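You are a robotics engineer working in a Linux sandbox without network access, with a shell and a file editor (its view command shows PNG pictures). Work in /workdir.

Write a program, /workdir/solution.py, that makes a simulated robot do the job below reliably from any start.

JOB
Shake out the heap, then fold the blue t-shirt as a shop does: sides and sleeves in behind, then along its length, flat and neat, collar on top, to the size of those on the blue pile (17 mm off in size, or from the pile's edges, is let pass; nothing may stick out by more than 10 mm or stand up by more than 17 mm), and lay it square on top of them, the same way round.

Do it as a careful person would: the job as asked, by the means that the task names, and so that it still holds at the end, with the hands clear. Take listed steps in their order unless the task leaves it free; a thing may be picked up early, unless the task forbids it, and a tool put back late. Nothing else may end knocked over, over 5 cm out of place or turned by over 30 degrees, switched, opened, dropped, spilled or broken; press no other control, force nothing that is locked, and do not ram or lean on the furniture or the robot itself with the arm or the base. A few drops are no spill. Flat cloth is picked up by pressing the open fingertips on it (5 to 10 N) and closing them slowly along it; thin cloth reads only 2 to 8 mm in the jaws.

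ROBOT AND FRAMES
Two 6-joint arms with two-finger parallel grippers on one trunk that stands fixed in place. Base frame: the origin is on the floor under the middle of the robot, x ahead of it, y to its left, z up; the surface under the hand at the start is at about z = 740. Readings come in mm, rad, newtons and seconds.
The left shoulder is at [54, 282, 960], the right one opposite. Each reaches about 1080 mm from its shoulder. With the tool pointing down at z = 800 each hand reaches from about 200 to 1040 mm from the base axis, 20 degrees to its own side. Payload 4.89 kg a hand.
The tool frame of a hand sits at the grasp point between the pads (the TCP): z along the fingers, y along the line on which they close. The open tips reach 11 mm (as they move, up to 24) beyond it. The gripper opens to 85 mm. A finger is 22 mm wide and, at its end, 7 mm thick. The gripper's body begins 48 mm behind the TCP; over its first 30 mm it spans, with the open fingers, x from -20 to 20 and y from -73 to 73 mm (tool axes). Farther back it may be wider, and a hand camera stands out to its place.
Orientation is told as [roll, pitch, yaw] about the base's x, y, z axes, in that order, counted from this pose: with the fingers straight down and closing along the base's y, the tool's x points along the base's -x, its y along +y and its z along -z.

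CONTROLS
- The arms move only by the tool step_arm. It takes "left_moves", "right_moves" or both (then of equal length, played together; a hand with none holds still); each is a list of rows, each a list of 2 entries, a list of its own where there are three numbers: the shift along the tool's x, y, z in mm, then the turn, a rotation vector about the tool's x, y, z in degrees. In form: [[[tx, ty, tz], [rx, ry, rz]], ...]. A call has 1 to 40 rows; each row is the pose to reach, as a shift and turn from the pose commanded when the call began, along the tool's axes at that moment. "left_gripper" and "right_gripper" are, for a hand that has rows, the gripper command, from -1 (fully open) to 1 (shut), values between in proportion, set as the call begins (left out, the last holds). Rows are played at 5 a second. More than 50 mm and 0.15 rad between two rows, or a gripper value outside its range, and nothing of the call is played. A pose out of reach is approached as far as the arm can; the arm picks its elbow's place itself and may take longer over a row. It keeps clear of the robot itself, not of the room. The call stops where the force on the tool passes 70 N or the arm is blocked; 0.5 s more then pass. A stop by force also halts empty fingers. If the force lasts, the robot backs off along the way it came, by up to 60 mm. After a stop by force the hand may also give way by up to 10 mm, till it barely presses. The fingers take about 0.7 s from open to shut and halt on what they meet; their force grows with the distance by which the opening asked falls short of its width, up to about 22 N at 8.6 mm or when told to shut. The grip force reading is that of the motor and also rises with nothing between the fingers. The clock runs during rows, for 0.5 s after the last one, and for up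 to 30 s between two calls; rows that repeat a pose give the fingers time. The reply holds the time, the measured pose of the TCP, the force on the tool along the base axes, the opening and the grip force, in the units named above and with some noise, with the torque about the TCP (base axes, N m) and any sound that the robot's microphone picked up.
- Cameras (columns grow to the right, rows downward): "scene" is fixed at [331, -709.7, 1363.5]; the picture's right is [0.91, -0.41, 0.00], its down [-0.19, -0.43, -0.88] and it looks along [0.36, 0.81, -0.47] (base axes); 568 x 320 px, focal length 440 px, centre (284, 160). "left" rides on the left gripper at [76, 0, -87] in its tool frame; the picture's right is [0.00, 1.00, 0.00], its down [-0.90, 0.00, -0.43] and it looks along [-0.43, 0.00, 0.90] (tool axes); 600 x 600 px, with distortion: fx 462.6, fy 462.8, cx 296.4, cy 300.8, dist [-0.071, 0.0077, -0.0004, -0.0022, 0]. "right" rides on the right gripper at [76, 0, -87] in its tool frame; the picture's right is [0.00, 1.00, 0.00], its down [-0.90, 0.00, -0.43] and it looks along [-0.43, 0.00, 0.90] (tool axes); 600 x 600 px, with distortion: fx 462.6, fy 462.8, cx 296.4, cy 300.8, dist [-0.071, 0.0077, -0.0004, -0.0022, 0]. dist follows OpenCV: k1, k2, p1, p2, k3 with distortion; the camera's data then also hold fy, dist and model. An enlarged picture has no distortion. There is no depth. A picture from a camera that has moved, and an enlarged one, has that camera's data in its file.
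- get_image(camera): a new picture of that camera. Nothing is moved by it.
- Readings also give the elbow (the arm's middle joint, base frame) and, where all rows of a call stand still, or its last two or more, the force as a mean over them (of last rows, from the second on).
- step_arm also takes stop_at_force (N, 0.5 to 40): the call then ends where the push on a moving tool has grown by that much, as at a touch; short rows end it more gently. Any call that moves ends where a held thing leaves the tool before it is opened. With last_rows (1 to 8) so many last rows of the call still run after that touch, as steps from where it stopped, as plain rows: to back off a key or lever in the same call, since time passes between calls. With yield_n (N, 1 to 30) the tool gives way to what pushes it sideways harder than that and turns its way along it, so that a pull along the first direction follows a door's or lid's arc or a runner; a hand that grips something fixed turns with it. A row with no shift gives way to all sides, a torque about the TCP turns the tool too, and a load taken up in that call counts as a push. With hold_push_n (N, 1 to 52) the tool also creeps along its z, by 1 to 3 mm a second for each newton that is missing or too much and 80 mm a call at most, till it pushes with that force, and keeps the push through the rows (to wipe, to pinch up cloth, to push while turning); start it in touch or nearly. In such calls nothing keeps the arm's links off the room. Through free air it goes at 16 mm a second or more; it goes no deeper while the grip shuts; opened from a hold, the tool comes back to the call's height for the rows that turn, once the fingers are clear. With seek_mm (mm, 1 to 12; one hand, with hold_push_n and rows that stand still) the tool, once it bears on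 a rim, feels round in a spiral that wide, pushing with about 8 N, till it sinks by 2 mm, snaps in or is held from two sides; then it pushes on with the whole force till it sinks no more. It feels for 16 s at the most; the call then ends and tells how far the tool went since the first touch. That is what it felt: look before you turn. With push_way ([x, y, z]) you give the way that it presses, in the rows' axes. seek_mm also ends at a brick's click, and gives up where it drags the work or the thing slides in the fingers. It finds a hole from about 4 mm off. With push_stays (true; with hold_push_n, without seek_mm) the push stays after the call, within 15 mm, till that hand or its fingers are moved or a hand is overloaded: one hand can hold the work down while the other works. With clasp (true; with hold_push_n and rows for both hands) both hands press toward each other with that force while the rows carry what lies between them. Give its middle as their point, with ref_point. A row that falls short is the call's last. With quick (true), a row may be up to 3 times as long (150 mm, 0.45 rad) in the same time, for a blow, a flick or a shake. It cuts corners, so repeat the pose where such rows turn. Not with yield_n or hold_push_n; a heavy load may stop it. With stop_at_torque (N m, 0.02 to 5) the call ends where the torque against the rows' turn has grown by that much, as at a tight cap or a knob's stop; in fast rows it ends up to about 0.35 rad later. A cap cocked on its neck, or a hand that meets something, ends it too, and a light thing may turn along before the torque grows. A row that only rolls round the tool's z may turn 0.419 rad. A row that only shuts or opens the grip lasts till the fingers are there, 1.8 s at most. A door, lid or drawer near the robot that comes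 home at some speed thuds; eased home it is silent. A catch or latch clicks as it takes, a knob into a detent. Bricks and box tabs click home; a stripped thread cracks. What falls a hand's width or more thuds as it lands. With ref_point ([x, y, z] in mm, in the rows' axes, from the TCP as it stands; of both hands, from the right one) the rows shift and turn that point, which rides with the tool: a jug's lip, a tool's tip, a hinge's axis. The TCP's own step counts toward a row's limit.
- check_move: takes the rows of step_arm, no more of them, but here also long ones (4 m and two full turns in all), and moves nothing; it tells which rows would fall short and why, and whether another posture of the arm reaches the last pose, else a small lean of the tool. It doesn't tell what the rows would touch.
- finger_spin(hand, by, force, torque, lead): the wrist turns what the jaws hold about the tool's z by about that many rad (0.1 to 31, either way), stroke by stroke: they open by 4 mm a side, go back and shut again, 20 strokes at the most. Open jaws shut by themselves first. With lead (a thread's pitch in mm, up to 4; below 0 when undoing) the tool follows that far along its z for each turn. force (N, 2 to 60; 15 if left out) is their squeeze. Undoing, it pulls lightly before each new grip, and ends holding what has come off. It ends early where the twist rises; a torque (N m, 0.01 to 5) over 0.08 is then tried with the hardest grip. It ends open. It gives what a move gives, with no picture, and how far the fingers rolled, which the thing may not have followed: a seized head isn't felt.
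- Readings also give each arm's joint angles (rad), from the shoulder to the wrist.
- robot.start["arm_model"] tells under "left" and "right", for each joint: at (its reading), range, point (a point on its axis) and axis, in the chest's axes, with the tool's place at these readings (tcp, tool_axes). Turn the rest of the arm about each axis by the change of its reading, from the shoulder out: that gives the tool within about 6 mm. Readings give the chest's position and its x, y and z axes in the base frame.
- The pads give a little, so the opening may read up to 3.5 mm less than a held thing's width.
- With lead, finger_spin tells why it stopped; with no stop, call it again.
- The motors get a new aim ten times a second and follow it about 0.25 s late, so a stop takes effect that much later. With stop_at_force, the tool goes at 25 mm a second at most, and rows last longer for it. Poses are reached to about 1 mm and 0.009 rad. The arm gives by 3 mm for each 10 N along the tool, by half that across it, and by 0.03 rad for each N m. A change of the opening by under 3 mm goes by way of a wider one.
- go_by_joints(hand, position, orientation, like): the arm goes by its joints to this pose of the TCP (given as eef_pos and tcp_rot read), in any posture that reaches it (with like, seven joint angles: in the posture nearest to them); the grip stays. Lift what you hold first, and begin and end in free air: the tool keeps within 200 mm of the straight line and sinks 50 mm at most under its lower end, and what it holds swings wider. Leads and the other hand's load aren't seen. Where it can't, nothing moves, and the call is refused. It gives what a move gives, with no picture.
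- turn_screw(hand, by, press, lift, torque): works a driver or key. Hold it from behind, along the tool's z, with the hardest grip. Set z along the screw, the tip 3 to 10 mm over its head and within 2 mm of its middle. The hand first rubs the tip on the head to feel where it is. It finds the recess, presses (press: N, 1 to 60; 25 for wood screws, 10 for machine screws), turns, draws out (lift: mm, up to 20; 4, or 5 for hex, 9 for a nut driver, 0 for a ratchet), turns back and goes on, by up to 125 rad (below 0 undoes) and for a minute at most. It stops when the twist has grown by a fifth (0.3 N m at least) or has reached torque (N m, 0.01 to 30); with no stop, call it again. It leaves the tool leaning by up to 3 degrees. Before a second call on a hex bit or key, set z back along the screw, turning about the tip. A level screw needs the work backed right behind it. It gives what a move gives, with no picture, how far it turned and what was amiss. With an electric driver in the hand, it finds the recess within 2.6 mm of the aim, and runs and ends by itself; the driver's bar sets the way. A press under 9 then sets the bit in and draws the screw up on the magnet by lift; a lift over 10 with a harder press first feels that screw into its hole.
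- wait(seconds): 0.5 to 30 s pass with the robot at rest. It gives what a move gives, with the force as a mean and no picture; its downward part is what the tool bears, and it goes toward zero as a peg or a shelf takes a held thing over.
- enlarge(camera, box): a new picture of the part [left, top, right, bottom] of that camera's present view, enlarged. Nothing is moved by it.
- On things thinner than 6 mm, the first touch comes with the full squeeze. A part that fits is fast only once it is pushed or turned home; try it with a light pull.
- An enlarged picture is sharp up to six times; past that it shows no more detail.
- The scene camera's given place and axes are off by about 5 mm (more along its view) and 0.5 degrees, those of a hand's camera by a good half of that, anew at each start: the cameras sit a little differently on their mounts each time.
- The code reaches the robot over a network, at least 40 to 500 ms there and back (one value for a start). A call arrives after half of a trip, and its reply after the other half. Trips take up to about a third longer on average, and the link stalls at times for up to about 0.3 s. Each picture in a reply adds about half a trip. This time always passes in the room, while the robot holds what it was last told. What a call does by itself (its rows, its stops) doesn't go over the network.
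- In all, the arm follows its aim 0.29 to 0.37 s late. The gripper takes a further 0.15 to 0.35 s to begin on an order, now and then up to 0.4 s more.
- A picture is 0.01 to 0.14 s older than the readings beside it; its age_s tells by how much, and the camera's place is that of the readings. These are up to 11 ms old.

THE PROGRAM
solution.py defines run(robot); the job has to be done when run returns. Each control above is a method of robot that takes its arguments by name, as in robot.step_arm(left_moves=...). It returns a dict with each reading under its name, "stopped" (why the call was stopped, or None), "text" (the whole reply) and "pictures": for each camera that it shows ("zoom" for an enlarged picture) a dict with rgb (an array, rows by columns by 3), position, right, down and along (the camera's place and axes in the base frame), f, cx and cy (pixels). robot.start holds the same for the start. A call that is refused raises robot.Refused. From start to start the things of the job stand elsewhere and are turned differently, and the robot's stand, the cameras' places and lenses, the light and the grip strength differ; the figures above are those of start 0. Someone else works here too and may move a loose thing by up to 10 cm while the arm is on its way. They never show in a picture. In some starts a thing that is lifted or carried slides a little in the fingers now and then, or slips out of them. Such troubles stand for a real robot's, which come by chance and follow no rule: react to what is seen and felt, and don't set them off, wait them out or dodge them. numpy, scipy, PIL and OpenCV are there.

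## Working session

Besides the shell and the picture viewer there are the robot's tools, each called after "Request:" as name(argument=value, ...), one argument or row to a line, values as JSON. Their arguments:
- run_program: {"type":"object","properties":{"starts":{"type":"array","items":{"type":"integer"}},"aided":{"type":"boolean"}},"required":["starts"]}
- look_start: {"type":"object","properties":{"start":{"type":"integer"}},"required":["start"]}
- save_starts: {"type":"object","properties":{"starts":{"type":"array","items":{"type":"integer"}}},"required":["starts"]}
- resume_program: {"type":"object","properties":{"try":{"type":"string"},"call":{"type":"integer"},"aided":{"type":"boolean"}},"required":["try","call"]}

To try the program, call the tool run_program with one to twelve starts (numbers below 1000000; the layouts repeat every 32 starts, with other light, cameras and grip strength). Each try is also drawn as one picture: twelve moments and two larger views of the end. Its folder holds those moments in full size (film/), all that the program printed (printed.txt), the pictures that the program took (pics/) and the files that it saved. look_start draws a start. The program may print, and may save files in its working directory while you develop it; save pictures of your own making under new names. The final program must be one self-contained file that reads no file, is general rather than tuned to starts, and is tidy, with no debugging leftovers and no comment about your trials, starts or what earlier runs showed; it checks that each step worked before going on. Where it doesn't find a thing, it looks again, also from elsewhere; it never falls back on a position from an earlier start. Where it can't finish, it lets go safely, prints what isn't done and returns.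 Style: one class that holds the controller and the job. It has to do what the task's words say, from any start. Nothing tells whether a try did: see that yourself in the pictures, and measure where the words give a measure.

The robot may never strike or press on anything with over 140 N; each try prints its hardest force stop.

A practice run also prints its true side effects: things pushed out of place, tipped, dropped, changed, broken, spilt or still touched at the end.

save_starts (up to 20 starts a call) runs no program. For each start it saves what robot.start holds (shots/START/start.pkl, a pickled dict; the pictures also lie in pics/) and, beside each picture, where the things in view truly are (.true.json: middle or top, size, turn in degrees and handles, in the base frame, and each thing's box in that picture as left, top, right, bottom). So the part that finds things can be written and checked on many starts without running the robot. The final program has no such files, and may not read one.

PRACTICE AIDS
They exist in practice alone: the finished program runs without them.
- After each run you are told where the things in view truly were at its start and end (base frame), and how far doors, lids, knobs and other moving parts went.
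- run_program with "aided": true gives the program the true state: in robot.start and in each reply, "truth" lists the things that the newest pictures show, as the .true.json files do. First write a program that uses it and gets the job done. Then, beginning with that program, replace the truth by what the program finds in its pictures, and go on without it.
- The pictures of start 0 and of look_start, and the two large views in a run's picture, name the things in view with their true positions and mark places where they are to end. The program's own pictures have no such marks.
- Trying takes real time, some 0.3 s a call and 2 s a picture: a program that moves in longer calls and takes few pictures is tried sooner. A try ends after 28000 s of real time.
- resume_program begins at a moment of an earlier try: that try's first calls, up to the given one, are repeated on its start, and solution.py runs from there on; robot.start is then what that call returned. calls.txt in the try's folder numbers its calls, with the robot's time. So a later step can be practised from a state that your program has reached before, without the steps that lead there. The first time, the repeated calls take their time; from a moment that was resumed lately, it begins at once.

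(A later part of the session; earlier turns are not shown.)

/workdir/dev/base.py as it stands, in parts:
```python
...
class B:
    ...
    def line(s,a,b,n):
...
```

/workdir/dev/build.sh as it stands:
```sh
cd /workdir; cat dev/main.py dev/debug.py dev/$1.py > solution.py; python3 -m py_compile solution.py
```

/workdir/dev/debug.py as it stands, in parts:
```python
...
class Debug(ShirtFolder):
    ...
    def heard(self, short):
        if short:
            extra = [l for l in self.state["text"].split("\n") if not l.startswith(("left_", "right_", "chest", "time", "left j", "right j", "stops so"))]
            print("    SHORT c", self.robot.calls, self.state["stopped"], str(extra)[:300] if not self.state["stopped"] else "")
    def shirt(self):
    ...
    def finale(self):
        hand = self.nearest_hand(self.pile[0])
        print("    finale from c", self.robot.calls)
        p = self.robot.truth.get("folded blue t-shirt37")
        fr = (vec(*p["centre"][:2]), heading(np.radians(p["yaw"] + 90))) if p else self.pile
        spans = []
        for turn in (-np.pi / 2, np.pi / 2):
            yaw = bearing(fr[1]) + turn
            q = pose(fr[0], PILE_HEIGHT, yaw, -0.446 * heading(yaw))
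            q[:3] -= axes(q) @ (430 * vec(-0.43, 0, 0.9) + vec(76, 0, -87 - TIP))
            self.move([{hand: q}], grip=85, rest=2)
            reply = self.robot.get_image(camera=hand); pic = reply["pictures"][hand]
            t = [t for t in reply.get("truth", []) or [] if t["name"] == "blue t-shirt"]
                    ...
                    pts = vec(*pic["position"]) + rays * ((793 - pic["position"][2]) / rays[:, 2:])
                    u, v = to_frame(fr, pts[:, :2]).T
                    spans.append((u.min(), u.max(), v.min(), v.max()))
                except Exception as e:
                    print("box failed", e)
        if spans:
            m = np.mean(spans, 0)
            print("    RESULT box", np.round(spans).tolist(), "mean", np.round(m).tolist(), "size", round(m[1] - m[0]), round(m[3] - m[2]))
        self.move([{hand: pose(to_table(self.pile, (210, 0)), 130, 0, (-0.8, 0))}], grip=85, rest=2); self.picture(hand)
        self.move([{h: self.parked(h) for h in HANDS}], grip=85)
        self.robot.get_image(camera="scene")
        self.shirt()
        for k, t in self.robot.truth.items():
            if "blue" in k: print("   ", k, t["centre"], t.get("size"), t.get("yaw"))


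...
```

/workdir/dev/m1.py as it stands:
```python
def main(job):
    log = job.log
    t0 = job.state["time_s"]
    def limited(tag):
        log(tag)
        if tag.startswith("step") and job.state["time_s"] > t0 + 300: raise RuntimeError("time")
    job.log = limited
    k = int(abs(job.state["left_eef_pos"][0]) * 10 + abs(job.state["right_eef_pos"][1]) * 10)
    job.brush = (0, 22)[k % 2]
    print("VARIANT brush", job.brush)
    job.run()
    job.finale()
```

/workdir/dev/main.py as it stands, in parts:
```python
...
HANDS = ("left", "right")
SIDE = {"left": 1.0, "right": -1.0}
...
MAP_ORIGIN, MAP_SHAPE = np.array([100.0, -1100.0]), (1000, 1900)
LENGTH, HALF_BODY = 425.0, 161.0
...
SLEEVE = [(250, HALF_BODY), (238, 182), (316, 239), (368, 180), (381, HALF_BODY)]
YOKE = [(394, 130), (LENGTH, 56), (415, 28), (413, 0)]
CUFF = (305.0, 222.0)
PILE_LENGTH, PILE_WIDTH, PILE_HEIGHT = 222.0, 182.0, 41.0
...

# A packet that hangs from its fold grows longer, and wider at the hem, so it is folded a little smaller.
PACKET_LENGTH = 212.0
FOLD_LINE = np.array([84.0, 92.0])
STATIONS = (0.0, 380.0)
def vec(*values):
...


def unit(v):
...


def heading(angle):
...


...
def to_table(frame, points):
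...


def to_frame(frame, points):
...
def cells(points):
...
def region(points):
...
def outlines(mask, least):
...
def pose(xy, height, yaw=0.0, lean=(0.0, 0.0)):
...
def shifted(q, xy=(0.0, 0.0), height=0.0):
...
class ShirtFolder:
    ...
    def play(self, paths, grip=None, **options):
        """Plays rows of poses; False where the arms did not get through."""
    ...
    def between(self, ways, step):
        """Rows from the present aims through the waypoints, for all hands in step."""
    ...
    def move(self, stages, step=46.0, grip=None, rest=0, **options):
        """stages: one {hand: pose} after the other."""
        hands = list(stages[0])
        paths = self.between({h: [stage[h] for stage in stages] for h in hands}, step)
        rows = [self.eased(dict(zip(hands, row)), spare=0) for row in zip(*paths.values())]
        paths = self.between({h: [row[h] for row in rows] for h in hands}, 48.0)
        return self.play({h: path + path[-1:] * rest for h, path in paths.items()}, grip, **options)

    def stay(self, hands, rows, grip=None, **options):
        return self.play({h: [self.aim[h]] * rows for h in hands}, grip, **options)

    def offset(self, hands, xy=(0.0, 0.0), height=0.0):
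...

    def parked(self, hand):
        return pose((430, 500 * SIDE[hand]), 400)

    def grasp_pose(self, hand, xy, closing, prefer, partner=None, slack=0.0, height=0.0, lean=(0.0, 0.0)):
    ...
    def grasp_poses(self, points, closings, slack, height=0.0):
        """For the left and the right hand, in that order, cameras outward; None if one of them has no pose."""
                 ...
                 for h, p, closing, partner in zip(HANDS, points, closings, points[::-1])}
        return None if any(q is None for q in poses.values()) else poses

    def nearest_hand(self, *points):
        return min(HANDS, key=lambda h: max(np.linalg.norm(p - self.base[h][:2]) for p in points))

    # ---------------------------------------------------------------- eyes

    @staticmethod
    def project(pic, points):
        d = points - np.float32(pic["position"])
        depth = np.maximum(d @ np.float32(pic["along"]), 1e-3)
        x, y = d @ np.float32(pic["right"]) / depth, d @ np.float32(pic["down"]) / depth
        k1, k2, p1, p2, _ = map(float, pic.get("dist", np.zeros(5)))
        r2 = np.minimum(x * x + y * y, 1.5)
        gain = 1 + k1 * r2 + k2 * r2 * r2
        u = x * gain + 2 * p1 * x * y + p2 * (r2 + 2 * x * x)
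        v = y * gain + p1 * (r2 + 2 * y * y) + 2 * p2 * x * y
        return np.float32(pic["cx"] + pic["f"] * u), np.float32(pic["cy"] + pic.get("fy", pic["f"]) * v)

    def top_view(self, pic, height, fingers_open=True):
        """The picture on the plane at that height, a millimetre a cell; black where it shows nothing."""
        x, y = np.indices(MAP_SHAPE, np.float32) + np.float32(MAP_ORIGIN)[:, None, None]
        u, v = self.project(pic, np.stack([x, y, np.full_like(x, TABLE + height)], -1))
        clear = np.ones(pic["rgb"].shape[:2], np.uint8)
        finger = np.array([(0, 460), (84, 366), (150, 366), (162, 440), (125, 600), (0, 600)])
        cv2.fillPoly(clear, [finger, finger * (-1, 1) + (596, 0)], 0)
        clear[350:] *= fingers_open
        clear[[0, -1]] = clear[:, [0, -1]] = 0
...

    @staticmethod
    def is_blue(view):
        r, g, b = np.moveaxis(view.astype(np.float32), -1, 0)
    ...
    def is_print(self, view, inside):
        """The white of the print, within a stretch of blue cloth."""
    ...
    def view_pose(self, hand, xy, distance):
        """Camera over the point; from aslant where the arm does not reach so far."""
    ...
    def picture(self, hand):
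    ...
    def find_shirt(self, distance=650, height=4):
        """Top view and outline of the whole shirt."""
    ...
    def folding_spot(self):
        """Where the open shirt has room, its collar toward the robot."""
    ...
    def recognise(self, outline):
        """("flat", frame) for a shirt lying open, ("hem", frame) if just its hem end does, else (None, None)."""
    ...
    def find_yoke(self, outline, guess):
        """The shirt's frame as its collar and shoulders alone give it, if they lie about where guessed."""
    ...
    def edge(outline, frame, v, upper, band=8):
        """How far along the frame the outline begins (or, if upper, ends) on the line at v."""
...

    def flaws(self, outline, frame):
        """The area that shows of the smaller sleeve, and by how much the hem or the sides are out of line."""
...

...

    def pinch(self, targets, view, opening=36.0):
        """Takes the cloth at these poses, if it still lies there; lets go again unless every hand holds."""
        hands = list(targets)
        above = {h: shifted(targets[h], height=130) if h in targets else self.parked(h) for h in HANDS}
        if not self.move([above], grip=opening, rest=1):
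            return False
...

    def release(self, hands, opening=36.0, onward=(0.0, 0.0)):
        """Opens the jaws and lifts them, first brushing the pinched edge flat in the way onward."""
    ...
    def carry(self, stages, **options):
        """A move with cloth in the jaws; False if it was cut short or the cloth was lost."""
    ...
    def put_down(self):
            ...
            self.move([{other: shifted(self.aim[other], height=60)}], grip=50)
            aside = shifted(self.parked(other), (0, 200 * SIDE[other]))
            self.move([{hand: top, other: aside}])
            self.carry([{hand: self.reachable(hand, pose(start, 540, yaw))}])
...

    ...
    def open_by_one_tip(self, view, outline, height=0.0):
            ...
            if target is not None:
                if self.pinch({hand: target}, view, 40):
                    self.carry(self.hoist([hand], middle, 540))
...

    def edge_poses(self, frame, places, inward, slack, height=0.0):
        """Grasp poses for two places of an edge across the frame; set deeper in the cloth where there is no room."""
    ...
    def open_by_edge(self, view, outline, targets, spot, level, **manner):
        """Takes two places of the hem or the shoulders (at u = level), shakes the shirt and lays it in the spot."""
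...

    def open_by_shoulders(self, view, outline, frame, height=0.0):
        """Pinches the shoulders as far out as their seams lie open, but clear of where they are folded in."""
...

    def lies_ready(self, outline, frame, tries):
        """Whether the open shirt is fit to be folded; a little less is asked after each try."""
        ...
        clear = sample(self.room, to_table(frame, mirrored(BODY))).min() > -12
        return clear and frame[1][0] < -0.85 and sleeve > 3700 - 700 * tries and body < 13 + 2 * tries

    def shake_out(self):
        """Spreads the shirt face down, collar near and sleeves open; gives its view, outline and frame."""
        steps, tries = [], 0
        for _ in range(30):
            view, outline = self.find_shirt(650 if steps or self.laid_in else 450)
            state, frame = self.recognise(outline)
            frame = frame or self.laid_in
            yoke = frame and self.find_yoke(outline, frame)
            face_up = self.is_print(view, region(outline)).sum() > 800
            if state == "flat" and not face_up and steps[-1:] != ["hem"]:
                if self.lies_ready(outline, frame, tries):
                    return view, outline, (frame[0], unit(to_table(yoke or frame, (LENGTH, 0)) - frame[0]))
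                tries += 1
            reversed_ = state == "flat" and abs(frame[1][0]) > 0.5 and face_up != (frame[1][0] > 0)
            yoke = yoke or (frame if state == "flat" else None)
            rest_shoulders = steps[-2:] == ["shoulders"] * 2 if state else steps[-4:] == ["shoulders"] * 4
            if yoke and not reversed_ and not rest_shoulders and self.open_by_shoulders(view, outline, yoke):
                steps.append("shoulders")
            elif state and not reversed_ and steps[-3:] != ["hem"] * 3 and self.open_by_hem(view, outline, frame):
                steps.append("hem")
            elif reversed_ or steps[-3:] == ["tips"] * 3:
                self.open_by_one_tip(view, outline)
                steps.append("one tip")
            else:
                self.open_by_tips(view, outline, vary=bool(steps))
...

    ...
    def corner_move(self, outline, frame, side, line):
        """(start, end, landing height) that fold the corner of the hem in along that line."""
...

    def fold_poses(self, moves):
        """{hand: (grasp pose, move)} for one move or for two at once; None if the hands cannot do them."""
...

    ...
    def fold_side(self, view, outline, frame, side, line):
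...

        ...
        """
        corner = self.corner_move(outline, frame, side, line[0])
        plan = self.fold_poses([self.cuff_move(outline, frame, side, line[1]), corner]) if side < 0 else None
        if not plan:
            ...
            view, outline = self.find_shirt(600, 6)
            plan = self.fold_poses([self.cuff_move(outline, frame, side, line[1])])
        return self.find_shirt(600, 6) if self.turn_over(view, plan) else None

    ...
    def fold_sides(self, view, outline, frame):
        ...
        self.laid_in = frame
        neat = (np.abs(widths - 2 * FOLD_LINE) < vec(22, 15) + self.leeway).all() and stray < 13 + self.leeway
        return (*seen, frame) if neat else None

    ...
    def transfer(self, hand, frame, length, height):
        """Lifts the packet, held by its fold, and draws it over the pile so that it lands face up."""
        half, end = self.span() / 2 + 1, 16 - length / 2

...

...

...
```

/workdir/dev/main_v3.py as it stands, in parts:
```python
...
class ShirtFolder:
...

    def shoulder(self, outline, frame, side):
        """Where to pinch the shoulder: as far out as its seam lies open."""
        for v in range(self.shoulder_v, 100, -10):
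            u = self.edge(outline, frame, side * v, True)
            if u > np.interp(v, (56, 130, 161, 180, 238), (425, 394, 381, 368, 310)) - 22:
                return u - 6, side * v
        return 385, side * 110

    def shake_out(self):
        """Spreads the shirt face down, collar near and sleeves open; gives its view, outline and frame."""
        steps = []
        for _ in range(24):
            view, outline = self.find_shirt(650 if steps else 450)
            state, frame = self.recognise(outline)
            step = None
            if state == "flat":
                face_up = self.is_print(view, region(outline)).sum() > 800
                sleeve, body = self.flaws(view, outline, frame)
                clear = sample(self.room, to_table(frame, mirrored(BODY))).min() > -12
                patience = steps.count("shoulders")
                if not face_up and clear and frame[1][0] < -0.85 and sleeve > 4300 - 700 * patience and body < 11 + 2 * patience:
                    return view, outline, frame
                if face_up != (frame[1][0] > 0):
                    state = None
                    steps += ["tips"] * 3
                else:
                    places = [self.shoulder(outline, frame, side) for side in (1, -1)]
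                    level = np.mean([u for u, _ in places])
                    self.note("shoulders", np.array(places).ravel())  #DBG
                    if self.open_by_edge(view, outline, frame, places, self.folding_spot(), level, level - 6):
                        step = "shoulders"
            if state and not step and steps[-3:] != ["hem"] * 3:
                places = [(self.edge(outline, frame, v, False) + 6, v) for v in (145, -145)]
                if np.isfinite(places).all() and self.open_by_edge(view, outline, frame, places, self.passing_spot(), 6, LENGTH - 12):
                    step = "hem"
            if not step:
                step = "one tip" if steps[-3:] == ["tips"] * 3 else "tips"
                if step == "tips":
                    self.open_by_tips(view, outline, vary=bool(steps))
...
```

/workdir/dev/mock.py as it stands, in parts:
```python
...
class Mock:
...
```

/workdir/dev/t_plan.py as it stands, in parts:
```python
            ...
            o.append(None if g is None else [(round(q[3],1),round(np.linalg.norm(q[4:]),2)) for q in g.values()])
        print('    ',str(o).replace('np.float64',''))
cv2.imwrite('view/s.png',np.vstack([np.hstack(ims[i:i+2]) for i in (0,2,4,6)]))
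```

View /workdir/view/m.png

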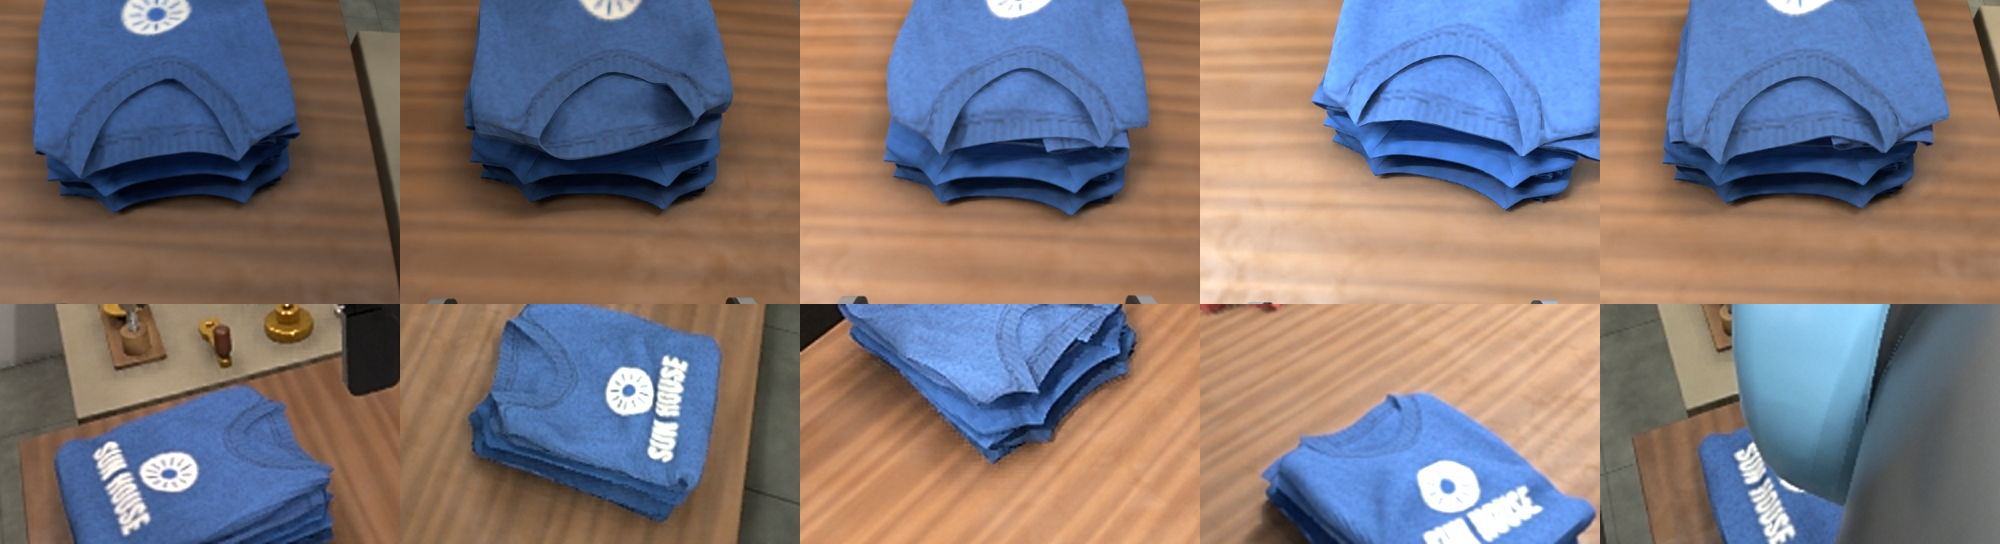

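```bash
cd /workdir; cp dev/main.py dev/main_v4.py; cat > dev/patch4.py <<'E'
s=open('dev/main.py').read()
def rep(a,b,n=1):
    global s
    assert s.count(a)==n,(a,s.count(a)); s=s.replace(a,b)
def cut(a,b,new):
    global s
    i=s.index(a); j=s.index(b,i); s=s[:i]+new+s[j:]
rep('CUFF = (305.0, 222.0)','CUFF = (305.0, 224.0)')
rep('''# A packet that hangs from its fold grows longer, and wider at the hem, so it is folded a little smaller.
PACKET_LENGTH = 212.0
FOLD_LINE = np.array([84.0, 92.0])''','''# A packet that hangs from its fold grows longer, and wider at the hem, so it is folded a little smaller.
PACKET_LENGTH = 220.0
FOLD_LINE, STRIP_WIDTH = np.array([84.0, 95.0]), np.array([166.0, 181.0])''')
cut('''        """stages: one {hand: pose} after the other."""''','    def stay(','''        """stages: one {hand: pose} after the other. Where an arm falls short, it goes on with more lean."""
        hands = list(stages[0])
        paths = self.between({h: [stage[h] for stage in stages] for h in hands}, step)
        rows = [dict(zip(hands, row)) for row in zip(*paths.values())]
        for spare in (0, 40):
            eased = [self.eased(row, spare) for row in rows]
            paths = self.between({h: [row[h] for row in eased] for h in hands}, 48.0)
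            if self.play({h: path + path[-1:] * rest for h, path in paths.items()}, grip, **options):
                return True
            if self.state["stopped"]:
                break
            rows = rows[np.argmin([sum(np.linalg.norm(row[h][:3] - self.aim[h][:3]) for h in hands) for row in rows]):]
        return False

''')
rep('''    def parked(self, hand):
        return pose((430, 500 * SIDE[hand]), 400)
''','''    def parked(self, hand, aside=False):
        return pose((380, 820 * SIDE[hand]) if aside else (430, 500 * SIDE[hand]), 400)
''')
rep('''    def pinch(self, targets, view, opening=36.0):''','''    def pinch(self, targets, view, opening=36.0, aside=False):''')
rep('''if h in targets else self.parked(h) for h in HANDS}
        if not self.move([above]''','''if h in targets else self.parked(h, aside) for h in HANDS}
        if aside:
            self.move([{h: self.parked(h, h not in targets) for h in HANDS}])
        if not self.move([above]''')
rep('''            aside = shifted(self.parked(other), (0, 200 * SIDE[other]))
            self.move([{hand: top, other: aside}])''','''            self.move([{hand: top, other: self.parked(other, aside=True)}])''')
rep('self.pinch({hand: target}, view, 40):','self.pinch({hand: target}, view, 40, aside=True):')
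cut('''    def flaws(self''','''    @staticmethod
    def tips''','''    @staticmethod
    def cuff(outline, frame, side):
        """The outermost point of that sleeve: u, and its distance from the middle."""
        local = to_frame(frame, outline) * (1, side)
        return local[(local[:, 1] - 1000 * (np.abs(local[:, 0] - 295) > 75)).argmax()]

    def flaws(self, outline, frame):
        """The area that shows of the smaller sleeve, and by how much the hem or the sides are out of line."""
        u, v = to_frame(frame, outline).T
        inside = to_frame(frame, np.argwhere(region(outline)) + MAP_ORIGIN)
        areas = [np.sum(side * inside[:, 1] > HALF_BODY + 4) for side in (1, -1)]
        reach = [np.max(side * v[(u > 255) & (u < 365)], initial=0) for side in (1, -1)]  #DBG
        hem = [self.edge(outline, frame, line, False) for line in range(-145, 146, 29)]
        sides = np.abs(v[(u > 20) & (u < 215)]) - HALF_BODY
        yoke = [self.edge(outline, frame, line, True) for line in (-130, -95, -56, 0, 56, 95, 130)]  #DBG
        self.note("sleeves", areas, reach, "hem", np.round(hem), "sides", sides.min(), sides.max(), "yoke", np.round(yoke))  #DBG
        return min(areas), max(np.nan_to_num(np.abs(hem), nan=99).max(), np.abs(sides).max())

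''')
cut('''    def open_by_shoulders(''','''    def lies_ready''','''    def shoulder(self, outline, frame, side):
        """Where to pinch that shoulder: as far out as its seam lies open; by the collar if it is folded in."""
        seam_u, seam_v = np.array(YOKE[1::-1] + SLEEVE[:1:-1]).T
        for v in range(145, 100, -10):
            u = self.edge(outline, frame, side * v, True)
            if u > np.interp(v, seam_v, seam_u) - (22 if v > 120 else 55):
                return min(u - 6, 392), side * v
        return self.edge(outline, frame, side * 62, True), side * 62

    def open_by_shoulders(self, view, outline, frame, height=0.0):
        places = [self.shoulder(outline, frame, side) for side in (1, -1)]
        self.note("shoulders", np.array(places).ravel())  #DBG
        targets = self.edge_poses(frame, places, -1, 1.2, height)
        if targets:
            self.open_by_edge(view, outline, targets, self.folding_spot(), np.mean(places, 0)[0], brush=self.brush)
        return bool(targets)

    def open_sleeves(self, view, outline, frame):
        """Draws both cuffs out along the table if a sleeve lies tucked in; False where that is not called for."""
        cuffs = {side: self.cuff(outline, frame, side) for side in sorted((1, -1), key=lambda s: -s * frame[1][0])}
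        if to_frame(frame, outline)[:, 0].max() < 400 or not any(175 < v < 230 for _, v in cuffs.values()):
            return False
        inside = np.argwhere(region(outline)) + MAP_ORIGIN
        tips = [to_table(frame, (u, side * v)) for side, (u, v) in cuffs.items()]
        places = [tip + 13 * unit(inside[np.linalg.norm(inside - tip, axis=1) < 25].mean(0) - tip) for tip in tips]
        targets = self.grasp_poses(places, [frame[1]] * 2, 0.9) if abs(frame[1][0]) > 0.5 else None
        self.note("cuffs", np.ravel(list(cuffs.values())), bool(targets))  #DBG
        if targets and self.pinch(targets, view, 32):
            ends = [to_table(frame, (u + np.clip(312 - u, -25, 35), side * max(v - 8, 238))) for side, (u, v) in cuffs.items()]
            across = unit(ends[0] - ends[1])
            if self.carry([self.offset(HANDS, height=18)]):
                self.carry([self.eased({h: pose(end, 22, targets[h][3]) for h, end in zip(HANDS, ends)})], stop_at_force=3)
                self.log("drawn")  #DBG
                self.carry([{h: shifted(self.aim[h], -8 * SIDE[h] * across, -10) for h in HANDS}])
            self.release(HANDS, 24)
        return bool(targets)

''')
rep('sleeve > 3700 - 700 * tries','sleeve > 4000 - 700 * tries')
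cut('''        steps, tries = [], 0''','''            elif state and not reversed_''','''        steps, tries = [], 0
        for _ in range(36):
            view, outline = self.find_shirt(650 if steps or self.laid_in else 450)
            state, frame = self.recognise(outline)
            frame = frame or self.laid_in
            face_up = self.is_print(view, region(outline)).sum() > 800
            reversed_ = state == "flat" and abs(frame[1][0]) > 0.5 and face_up != (frame[1][0] > 0)
            if state and not reversed_ and steps[-1:] != ["sleeves"] and self.open_sleeves(view, outline, frame):
                steps.append("sleeves")
                self.log("step " + steps[-1])  #DBG
                continue
            lays = [step for step in steps if step != "sleeves"]
            yoke = frame and self.find_yoke(outline, frame)
            if state == "flat" and not face_up and lays[-1:] != ["hem"]:
                if self.lies_ready(outline, frame, tries):
                    return view, outline, (frame[0], unit(to_table(yoke or frame, (LENGTH, 0)) - frame[0]))
                tries += 1
            yoke = yoke or (frame if state == "flat" else None)
            rest_shoulders = lays[-2:] == ["shoulders"] * 2 if state else lays[-4:] == ["shoulders"] * 4
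            if yoke and not reversed_ and not rest_shoulders and self.open_by_shoulders(view, outline, yoke):
                steps.append("shoulders")
''')
rep('steps[-3:] != ["hem"] * 3','lays[-3:] != ["hem"] * 3')
rep('steps[-3:] == ["tips"] * 3','lays[-3:] == ["tips"] * 3')
cut('''    @staticmethod
    def cuff_move''','''    def fold_poses''','''    def cuff_move(self, outline, frame, side, line, reach):
        """The same for the cuff, which lay that far out while the shirt was flat."""
        u, v = self.cuff(outline, frame, side) - (0, 12)
        end = max(u, CUFF[0]), side * (2 * line - (max(v, reach - 12) + CUFF[1]) / 2 + 5)
        return (*to_table(frame, [(u, side * v), end]), 16 if side > 0 else 22)

''')
rep('''        corner = self.corner_move(outline, frame, side, line[0])
        plan = self.fold_poses([self.cuff_move(outline, frame, side, line[1]), corner])''','''        corner, reach = self.corner_move(outline, frame, side, line[0]), self.cuff(outline, frame, side)[1]
        plan = self.fold_poses([self.cuff_move(outline, frame, side, line[1], reach), corner])''')
rep('self.fold_poses([self.cuff_move(outline, frame, side, line[1])])','self.fold_poses([self.cuff_move(outline, frame, side, line[1], reach)])')
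rep('np.abs(widths - 2 * FOLD_LINE) < vec(22, 15)','np.abs(widths - STRIP_WIDTH) < vec(20, 14)')
rep('16 - length / 2','20 - length / 2')
open('dev/main.py','w').write(s)

s=open('dev/debug.py').read()
i=s.index('        p = self.robot.truth.get("folded blue t-shirt37")\n        fr = (vec(*p["centre"][:2]), heading(np.radians(p["yaw"] + 90))) if p'); j=s.index("        self.move([{hand: pose(to_table(self.pile, (210, 0))")
s=s[:i]+'''        for dy in (-45, 45):
            q = self.view_pose(hand, self.pile[0], 400)
            self.move([{hand: shifted(q, (0, dy))}], grip=85, rest=2); self.picture(hand)
'''+s[j:]
s=s.replace('''            print("    SHORT c", self.robot.calls, self.state["stopped"], str''','''            if "changed by as much" in str(self.state["stopped"]): return
            print("    SHORT c", self.robot.calls, self.state["stopped"], str''')
open('dev/debug.py','w').write(s)
E
python3 dev/patch4.py && sed -i 's/t0 + 300/t0 + 330/; s/    job.finale()/    job.finale()/' dev/m1.py && bash dev/build.sh m1 && cat > dev/t_sl.py <<'E'
import sys,glob,re,cv2,numpy as np,pickle,ast
src=open('dev/main.py').read(); exec(src)
class J(ShirtFolder):
    brush=0
    def note(s,*a): print('   ',*a)
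    def log(s,t): pass
    def heard(s,x): pass
sys.path.insert(0,'dev')
from mock import Mock
for st in (5,7,47,9,2,6,8,36,13,14,3,33):
    d=f'runs/023_start{st}'; L=open(d+'/log.txt').read()
    o=np.array(ast.literal_eval(re.search(r'view 3 c \d+ origin (\[.*\])',L).group(1)))
    im=cv2.imread(d+'/top03.png')[...,::-1]
    view=np.zeros(MAP_SHAPE+(3,),'u1'); c=cells(o)
    view[c[0]:c[0]+600,c[1]:c[1]+600]=im
    j=J(Mock(lambda n:(view,view*0))); j.room=np.full(MAP_SHAPE,50,'f4')
    ol=outlines(j.is_blue(view),40000)[0]
    state,fr=j.recognise(ol); print(st,state,[j.shoulder(ol,fr,s) for s in (1,-1)])
    j.still_there=lambda *a:True
    print(j.open_sleeves(view,ol,fr), {h:np.round(j.aim[h],2).tolist() for h in HANDS})
E
python3 dev/t_sl.py 2>&1 | sed 's/np.float64//g' | cut -c1-200
```

```text
    fit 0.85 0.9857142857142858
5 flat [((370.79164999658593), 125), ((343.1211058641294), -115)]
    cuffs [242.17233202 184.94218161 335.24352432 199.6702898 ] True
True {'left': [390.88, 56.37, 852.0, -1.16, 0.0, 0.0], 'right': [499.12, -336.19, 852.08, 1.98, -0.0, 0.0]}
    fit 0.5806451612903226 0.8142857142857143
7 hem [((386.58178667361796), 145), ((365.43329313768095), -115)]
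    cuffs [341.08604564 166.02127611 346.41026798 205.73758748] True
True {'left': [305.84, -168.6, 852.33, -1.41, 0.0, -0.03], 'right': [362.76, -559.57, 852.21, 1.73, -0.0, -0.0]}
    fit 0.775 1.0
47 flat [((373.9404308513445), 115), ((355.06391326240373), -115)]
    cuffs [289.24063759 196.64334679 346.1062027  200.46030152] True
True {'left': [398.53, -182.41, 852.0, -1.6, 0.0, 0.0], 'right': [354.91, -590.02, 852.21, 1.54, -0.0, -0.0]}
    fit 0.775 0.9857142857142858
9 flat [((359.8811954473306), 145), ((367.10880744322117), -115)]
    cuffs [273.52099081 178.79309382 283.2999054  209.71478619] True
True {'left': [365.17, 186.07, 852.0, -1.41, 0.0, 0.0], 'right': [423.99, -213.39, 852.13, 1.73, -0.0, -0.0]}
    fit 1.0 1.0
2 flat [((373.1253177649969), 145), ((363.2258645867626), -145)]
    cuffs [291.06401731 206.29475293 335.22033794 211.1213696 ] True
True {'left': [412.09, -247.47, 852.0, -1.41, 0.0, 0.0], 'right': [460.74, -662.96, 852.11, 1.74, -0.0, 0.0]}
    fit 0.9500000000000001 0.9857142857142858
6 flat [((374.5265374692688), 125), ((369.52028214081224), -125)]
    cuffs [312.56409226 220.49173802 349.76784592 201.68462407] True
True {'left': [298.76, -115.07, 852.0, -1.29, 0.0, 0.0], 'right': [393.64, -526.05, 852.18, 1.85, -0.0, -0.0]}
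    fit 0.8250000000000001 0.9428571428571428
8 flat [((357.7525744543892), 115), ((357.5900148186987), -115)]
    cuffs [298.61685201 186.00324095 252.11244457 161.07360946] True
True {'left': [430.65, -204.18, 852.0, -1.59, 0.0, 0.0], 'right': [449.82, -613.63, 852.06, 1.55, -0.0, 0.0]}
    fit 0.9838709677419355 0.9857142857142858
36 flat [((362.9119807849432), 145), ((369.6444620183562), -115)]
    cuffs [333.55186325 204.79334415 349.97201367 201.18988045] True
True {'left': [387.2, -180.32, 852.0, -1.57, 0.0, 0.0], 'right': [372.5, -593.24, 852.2, 1.57, -0.0, -0.0]}
    fit 0.9516129032258065 1.0
13 flat [((375.33003662846346), 145), ((375.71634230658), -145)]
    cuffs [336.19838895 233.4106639  344.87955806 195.69845661] True
True {'left': [314.7, -155.43, 852.0, -1.52, 0.0, 0.0], 'right': [327.98, -579.08, 852.35, 1.62, -0.0, 0.01]}
    fit 0.725 0.8285714285714286
14 hem [((378.1563625031285), 115), ((367.56874971691076), -115)]
    cuffs [283.1376737  185.08289199 293.92599798 201.77833902] True
True {'left': [448.79, -49.31, 852.0, -1.55, 0.0, 0.0], 'right': [450.28, -451.81, 852.1, 1.59, -0.0, -0.0]}
    fit 0.8250000000000001 0.9857142857142858
3 flat [((381.18059357403433), 145), ((365.65330128650805), -135)]
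    cuffs [323.1763791  203.62122784 347.1125424  199.55622699] True
True {'left': [367.35, -201.5, 852.0, -1.61, 0.0, 0.0], 'right': [337.98, -611.96, 852.23, 1.53, -0.0, -0.0]}
    fit 0.9838709677419355 0.9714285714285714
33 flat [((365.9917240245359), 145), ((367.9688299170957), -145)]
    cuffs [322.57355047 208.52253698 326.91103112 193.4851573 ] True
True {'left': [386.07, -198.72, 852.0, -1.57, 0.0, 0.0], 'right': [381.43, -608.8, 852.19, 1.57, -0.0, 0.0]}
```

```bash
cd /workdir; python3 - <<'E'
s=open('dev/main.py').read()
a="side * max(v - 8, 238))) for side, (u, v) in cuffs.items()]"
b="side * max(v - 8, 238 * (v > 172))))\n                    for side, (u, v) in cuffs.items()]"
assert a in s
open('dev/main.py','w').write(s.replace(a,b))
E
bash dev/build.sh m1; cat > dev/sum.sh <<'E'
# sum.sh run starts...
r=$1; shift
for s in "$@"; do f=runs/${r}_start$s/log.txt; echo "== $s $(grep VARIANT $f)"; grep -E "step |RESULT (true|misfit)|SHORT|Error|put down|first side|widths|packet|not folded" $f | sed -E 's/ l:\[.*//; s/ own .* neck/ neck/; s/ pile est.*//' | cut -c1-170 | tr '\n' ';' | sed -E 's/  +/ /g; s/\[([0-9]+)s r[0-9]+ c([0-9]+)\] step/ \1s c\2/g; s/\.([0-9])[0-9]+/.\1/g'; echo; done
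E
```

```text
(no output)
```

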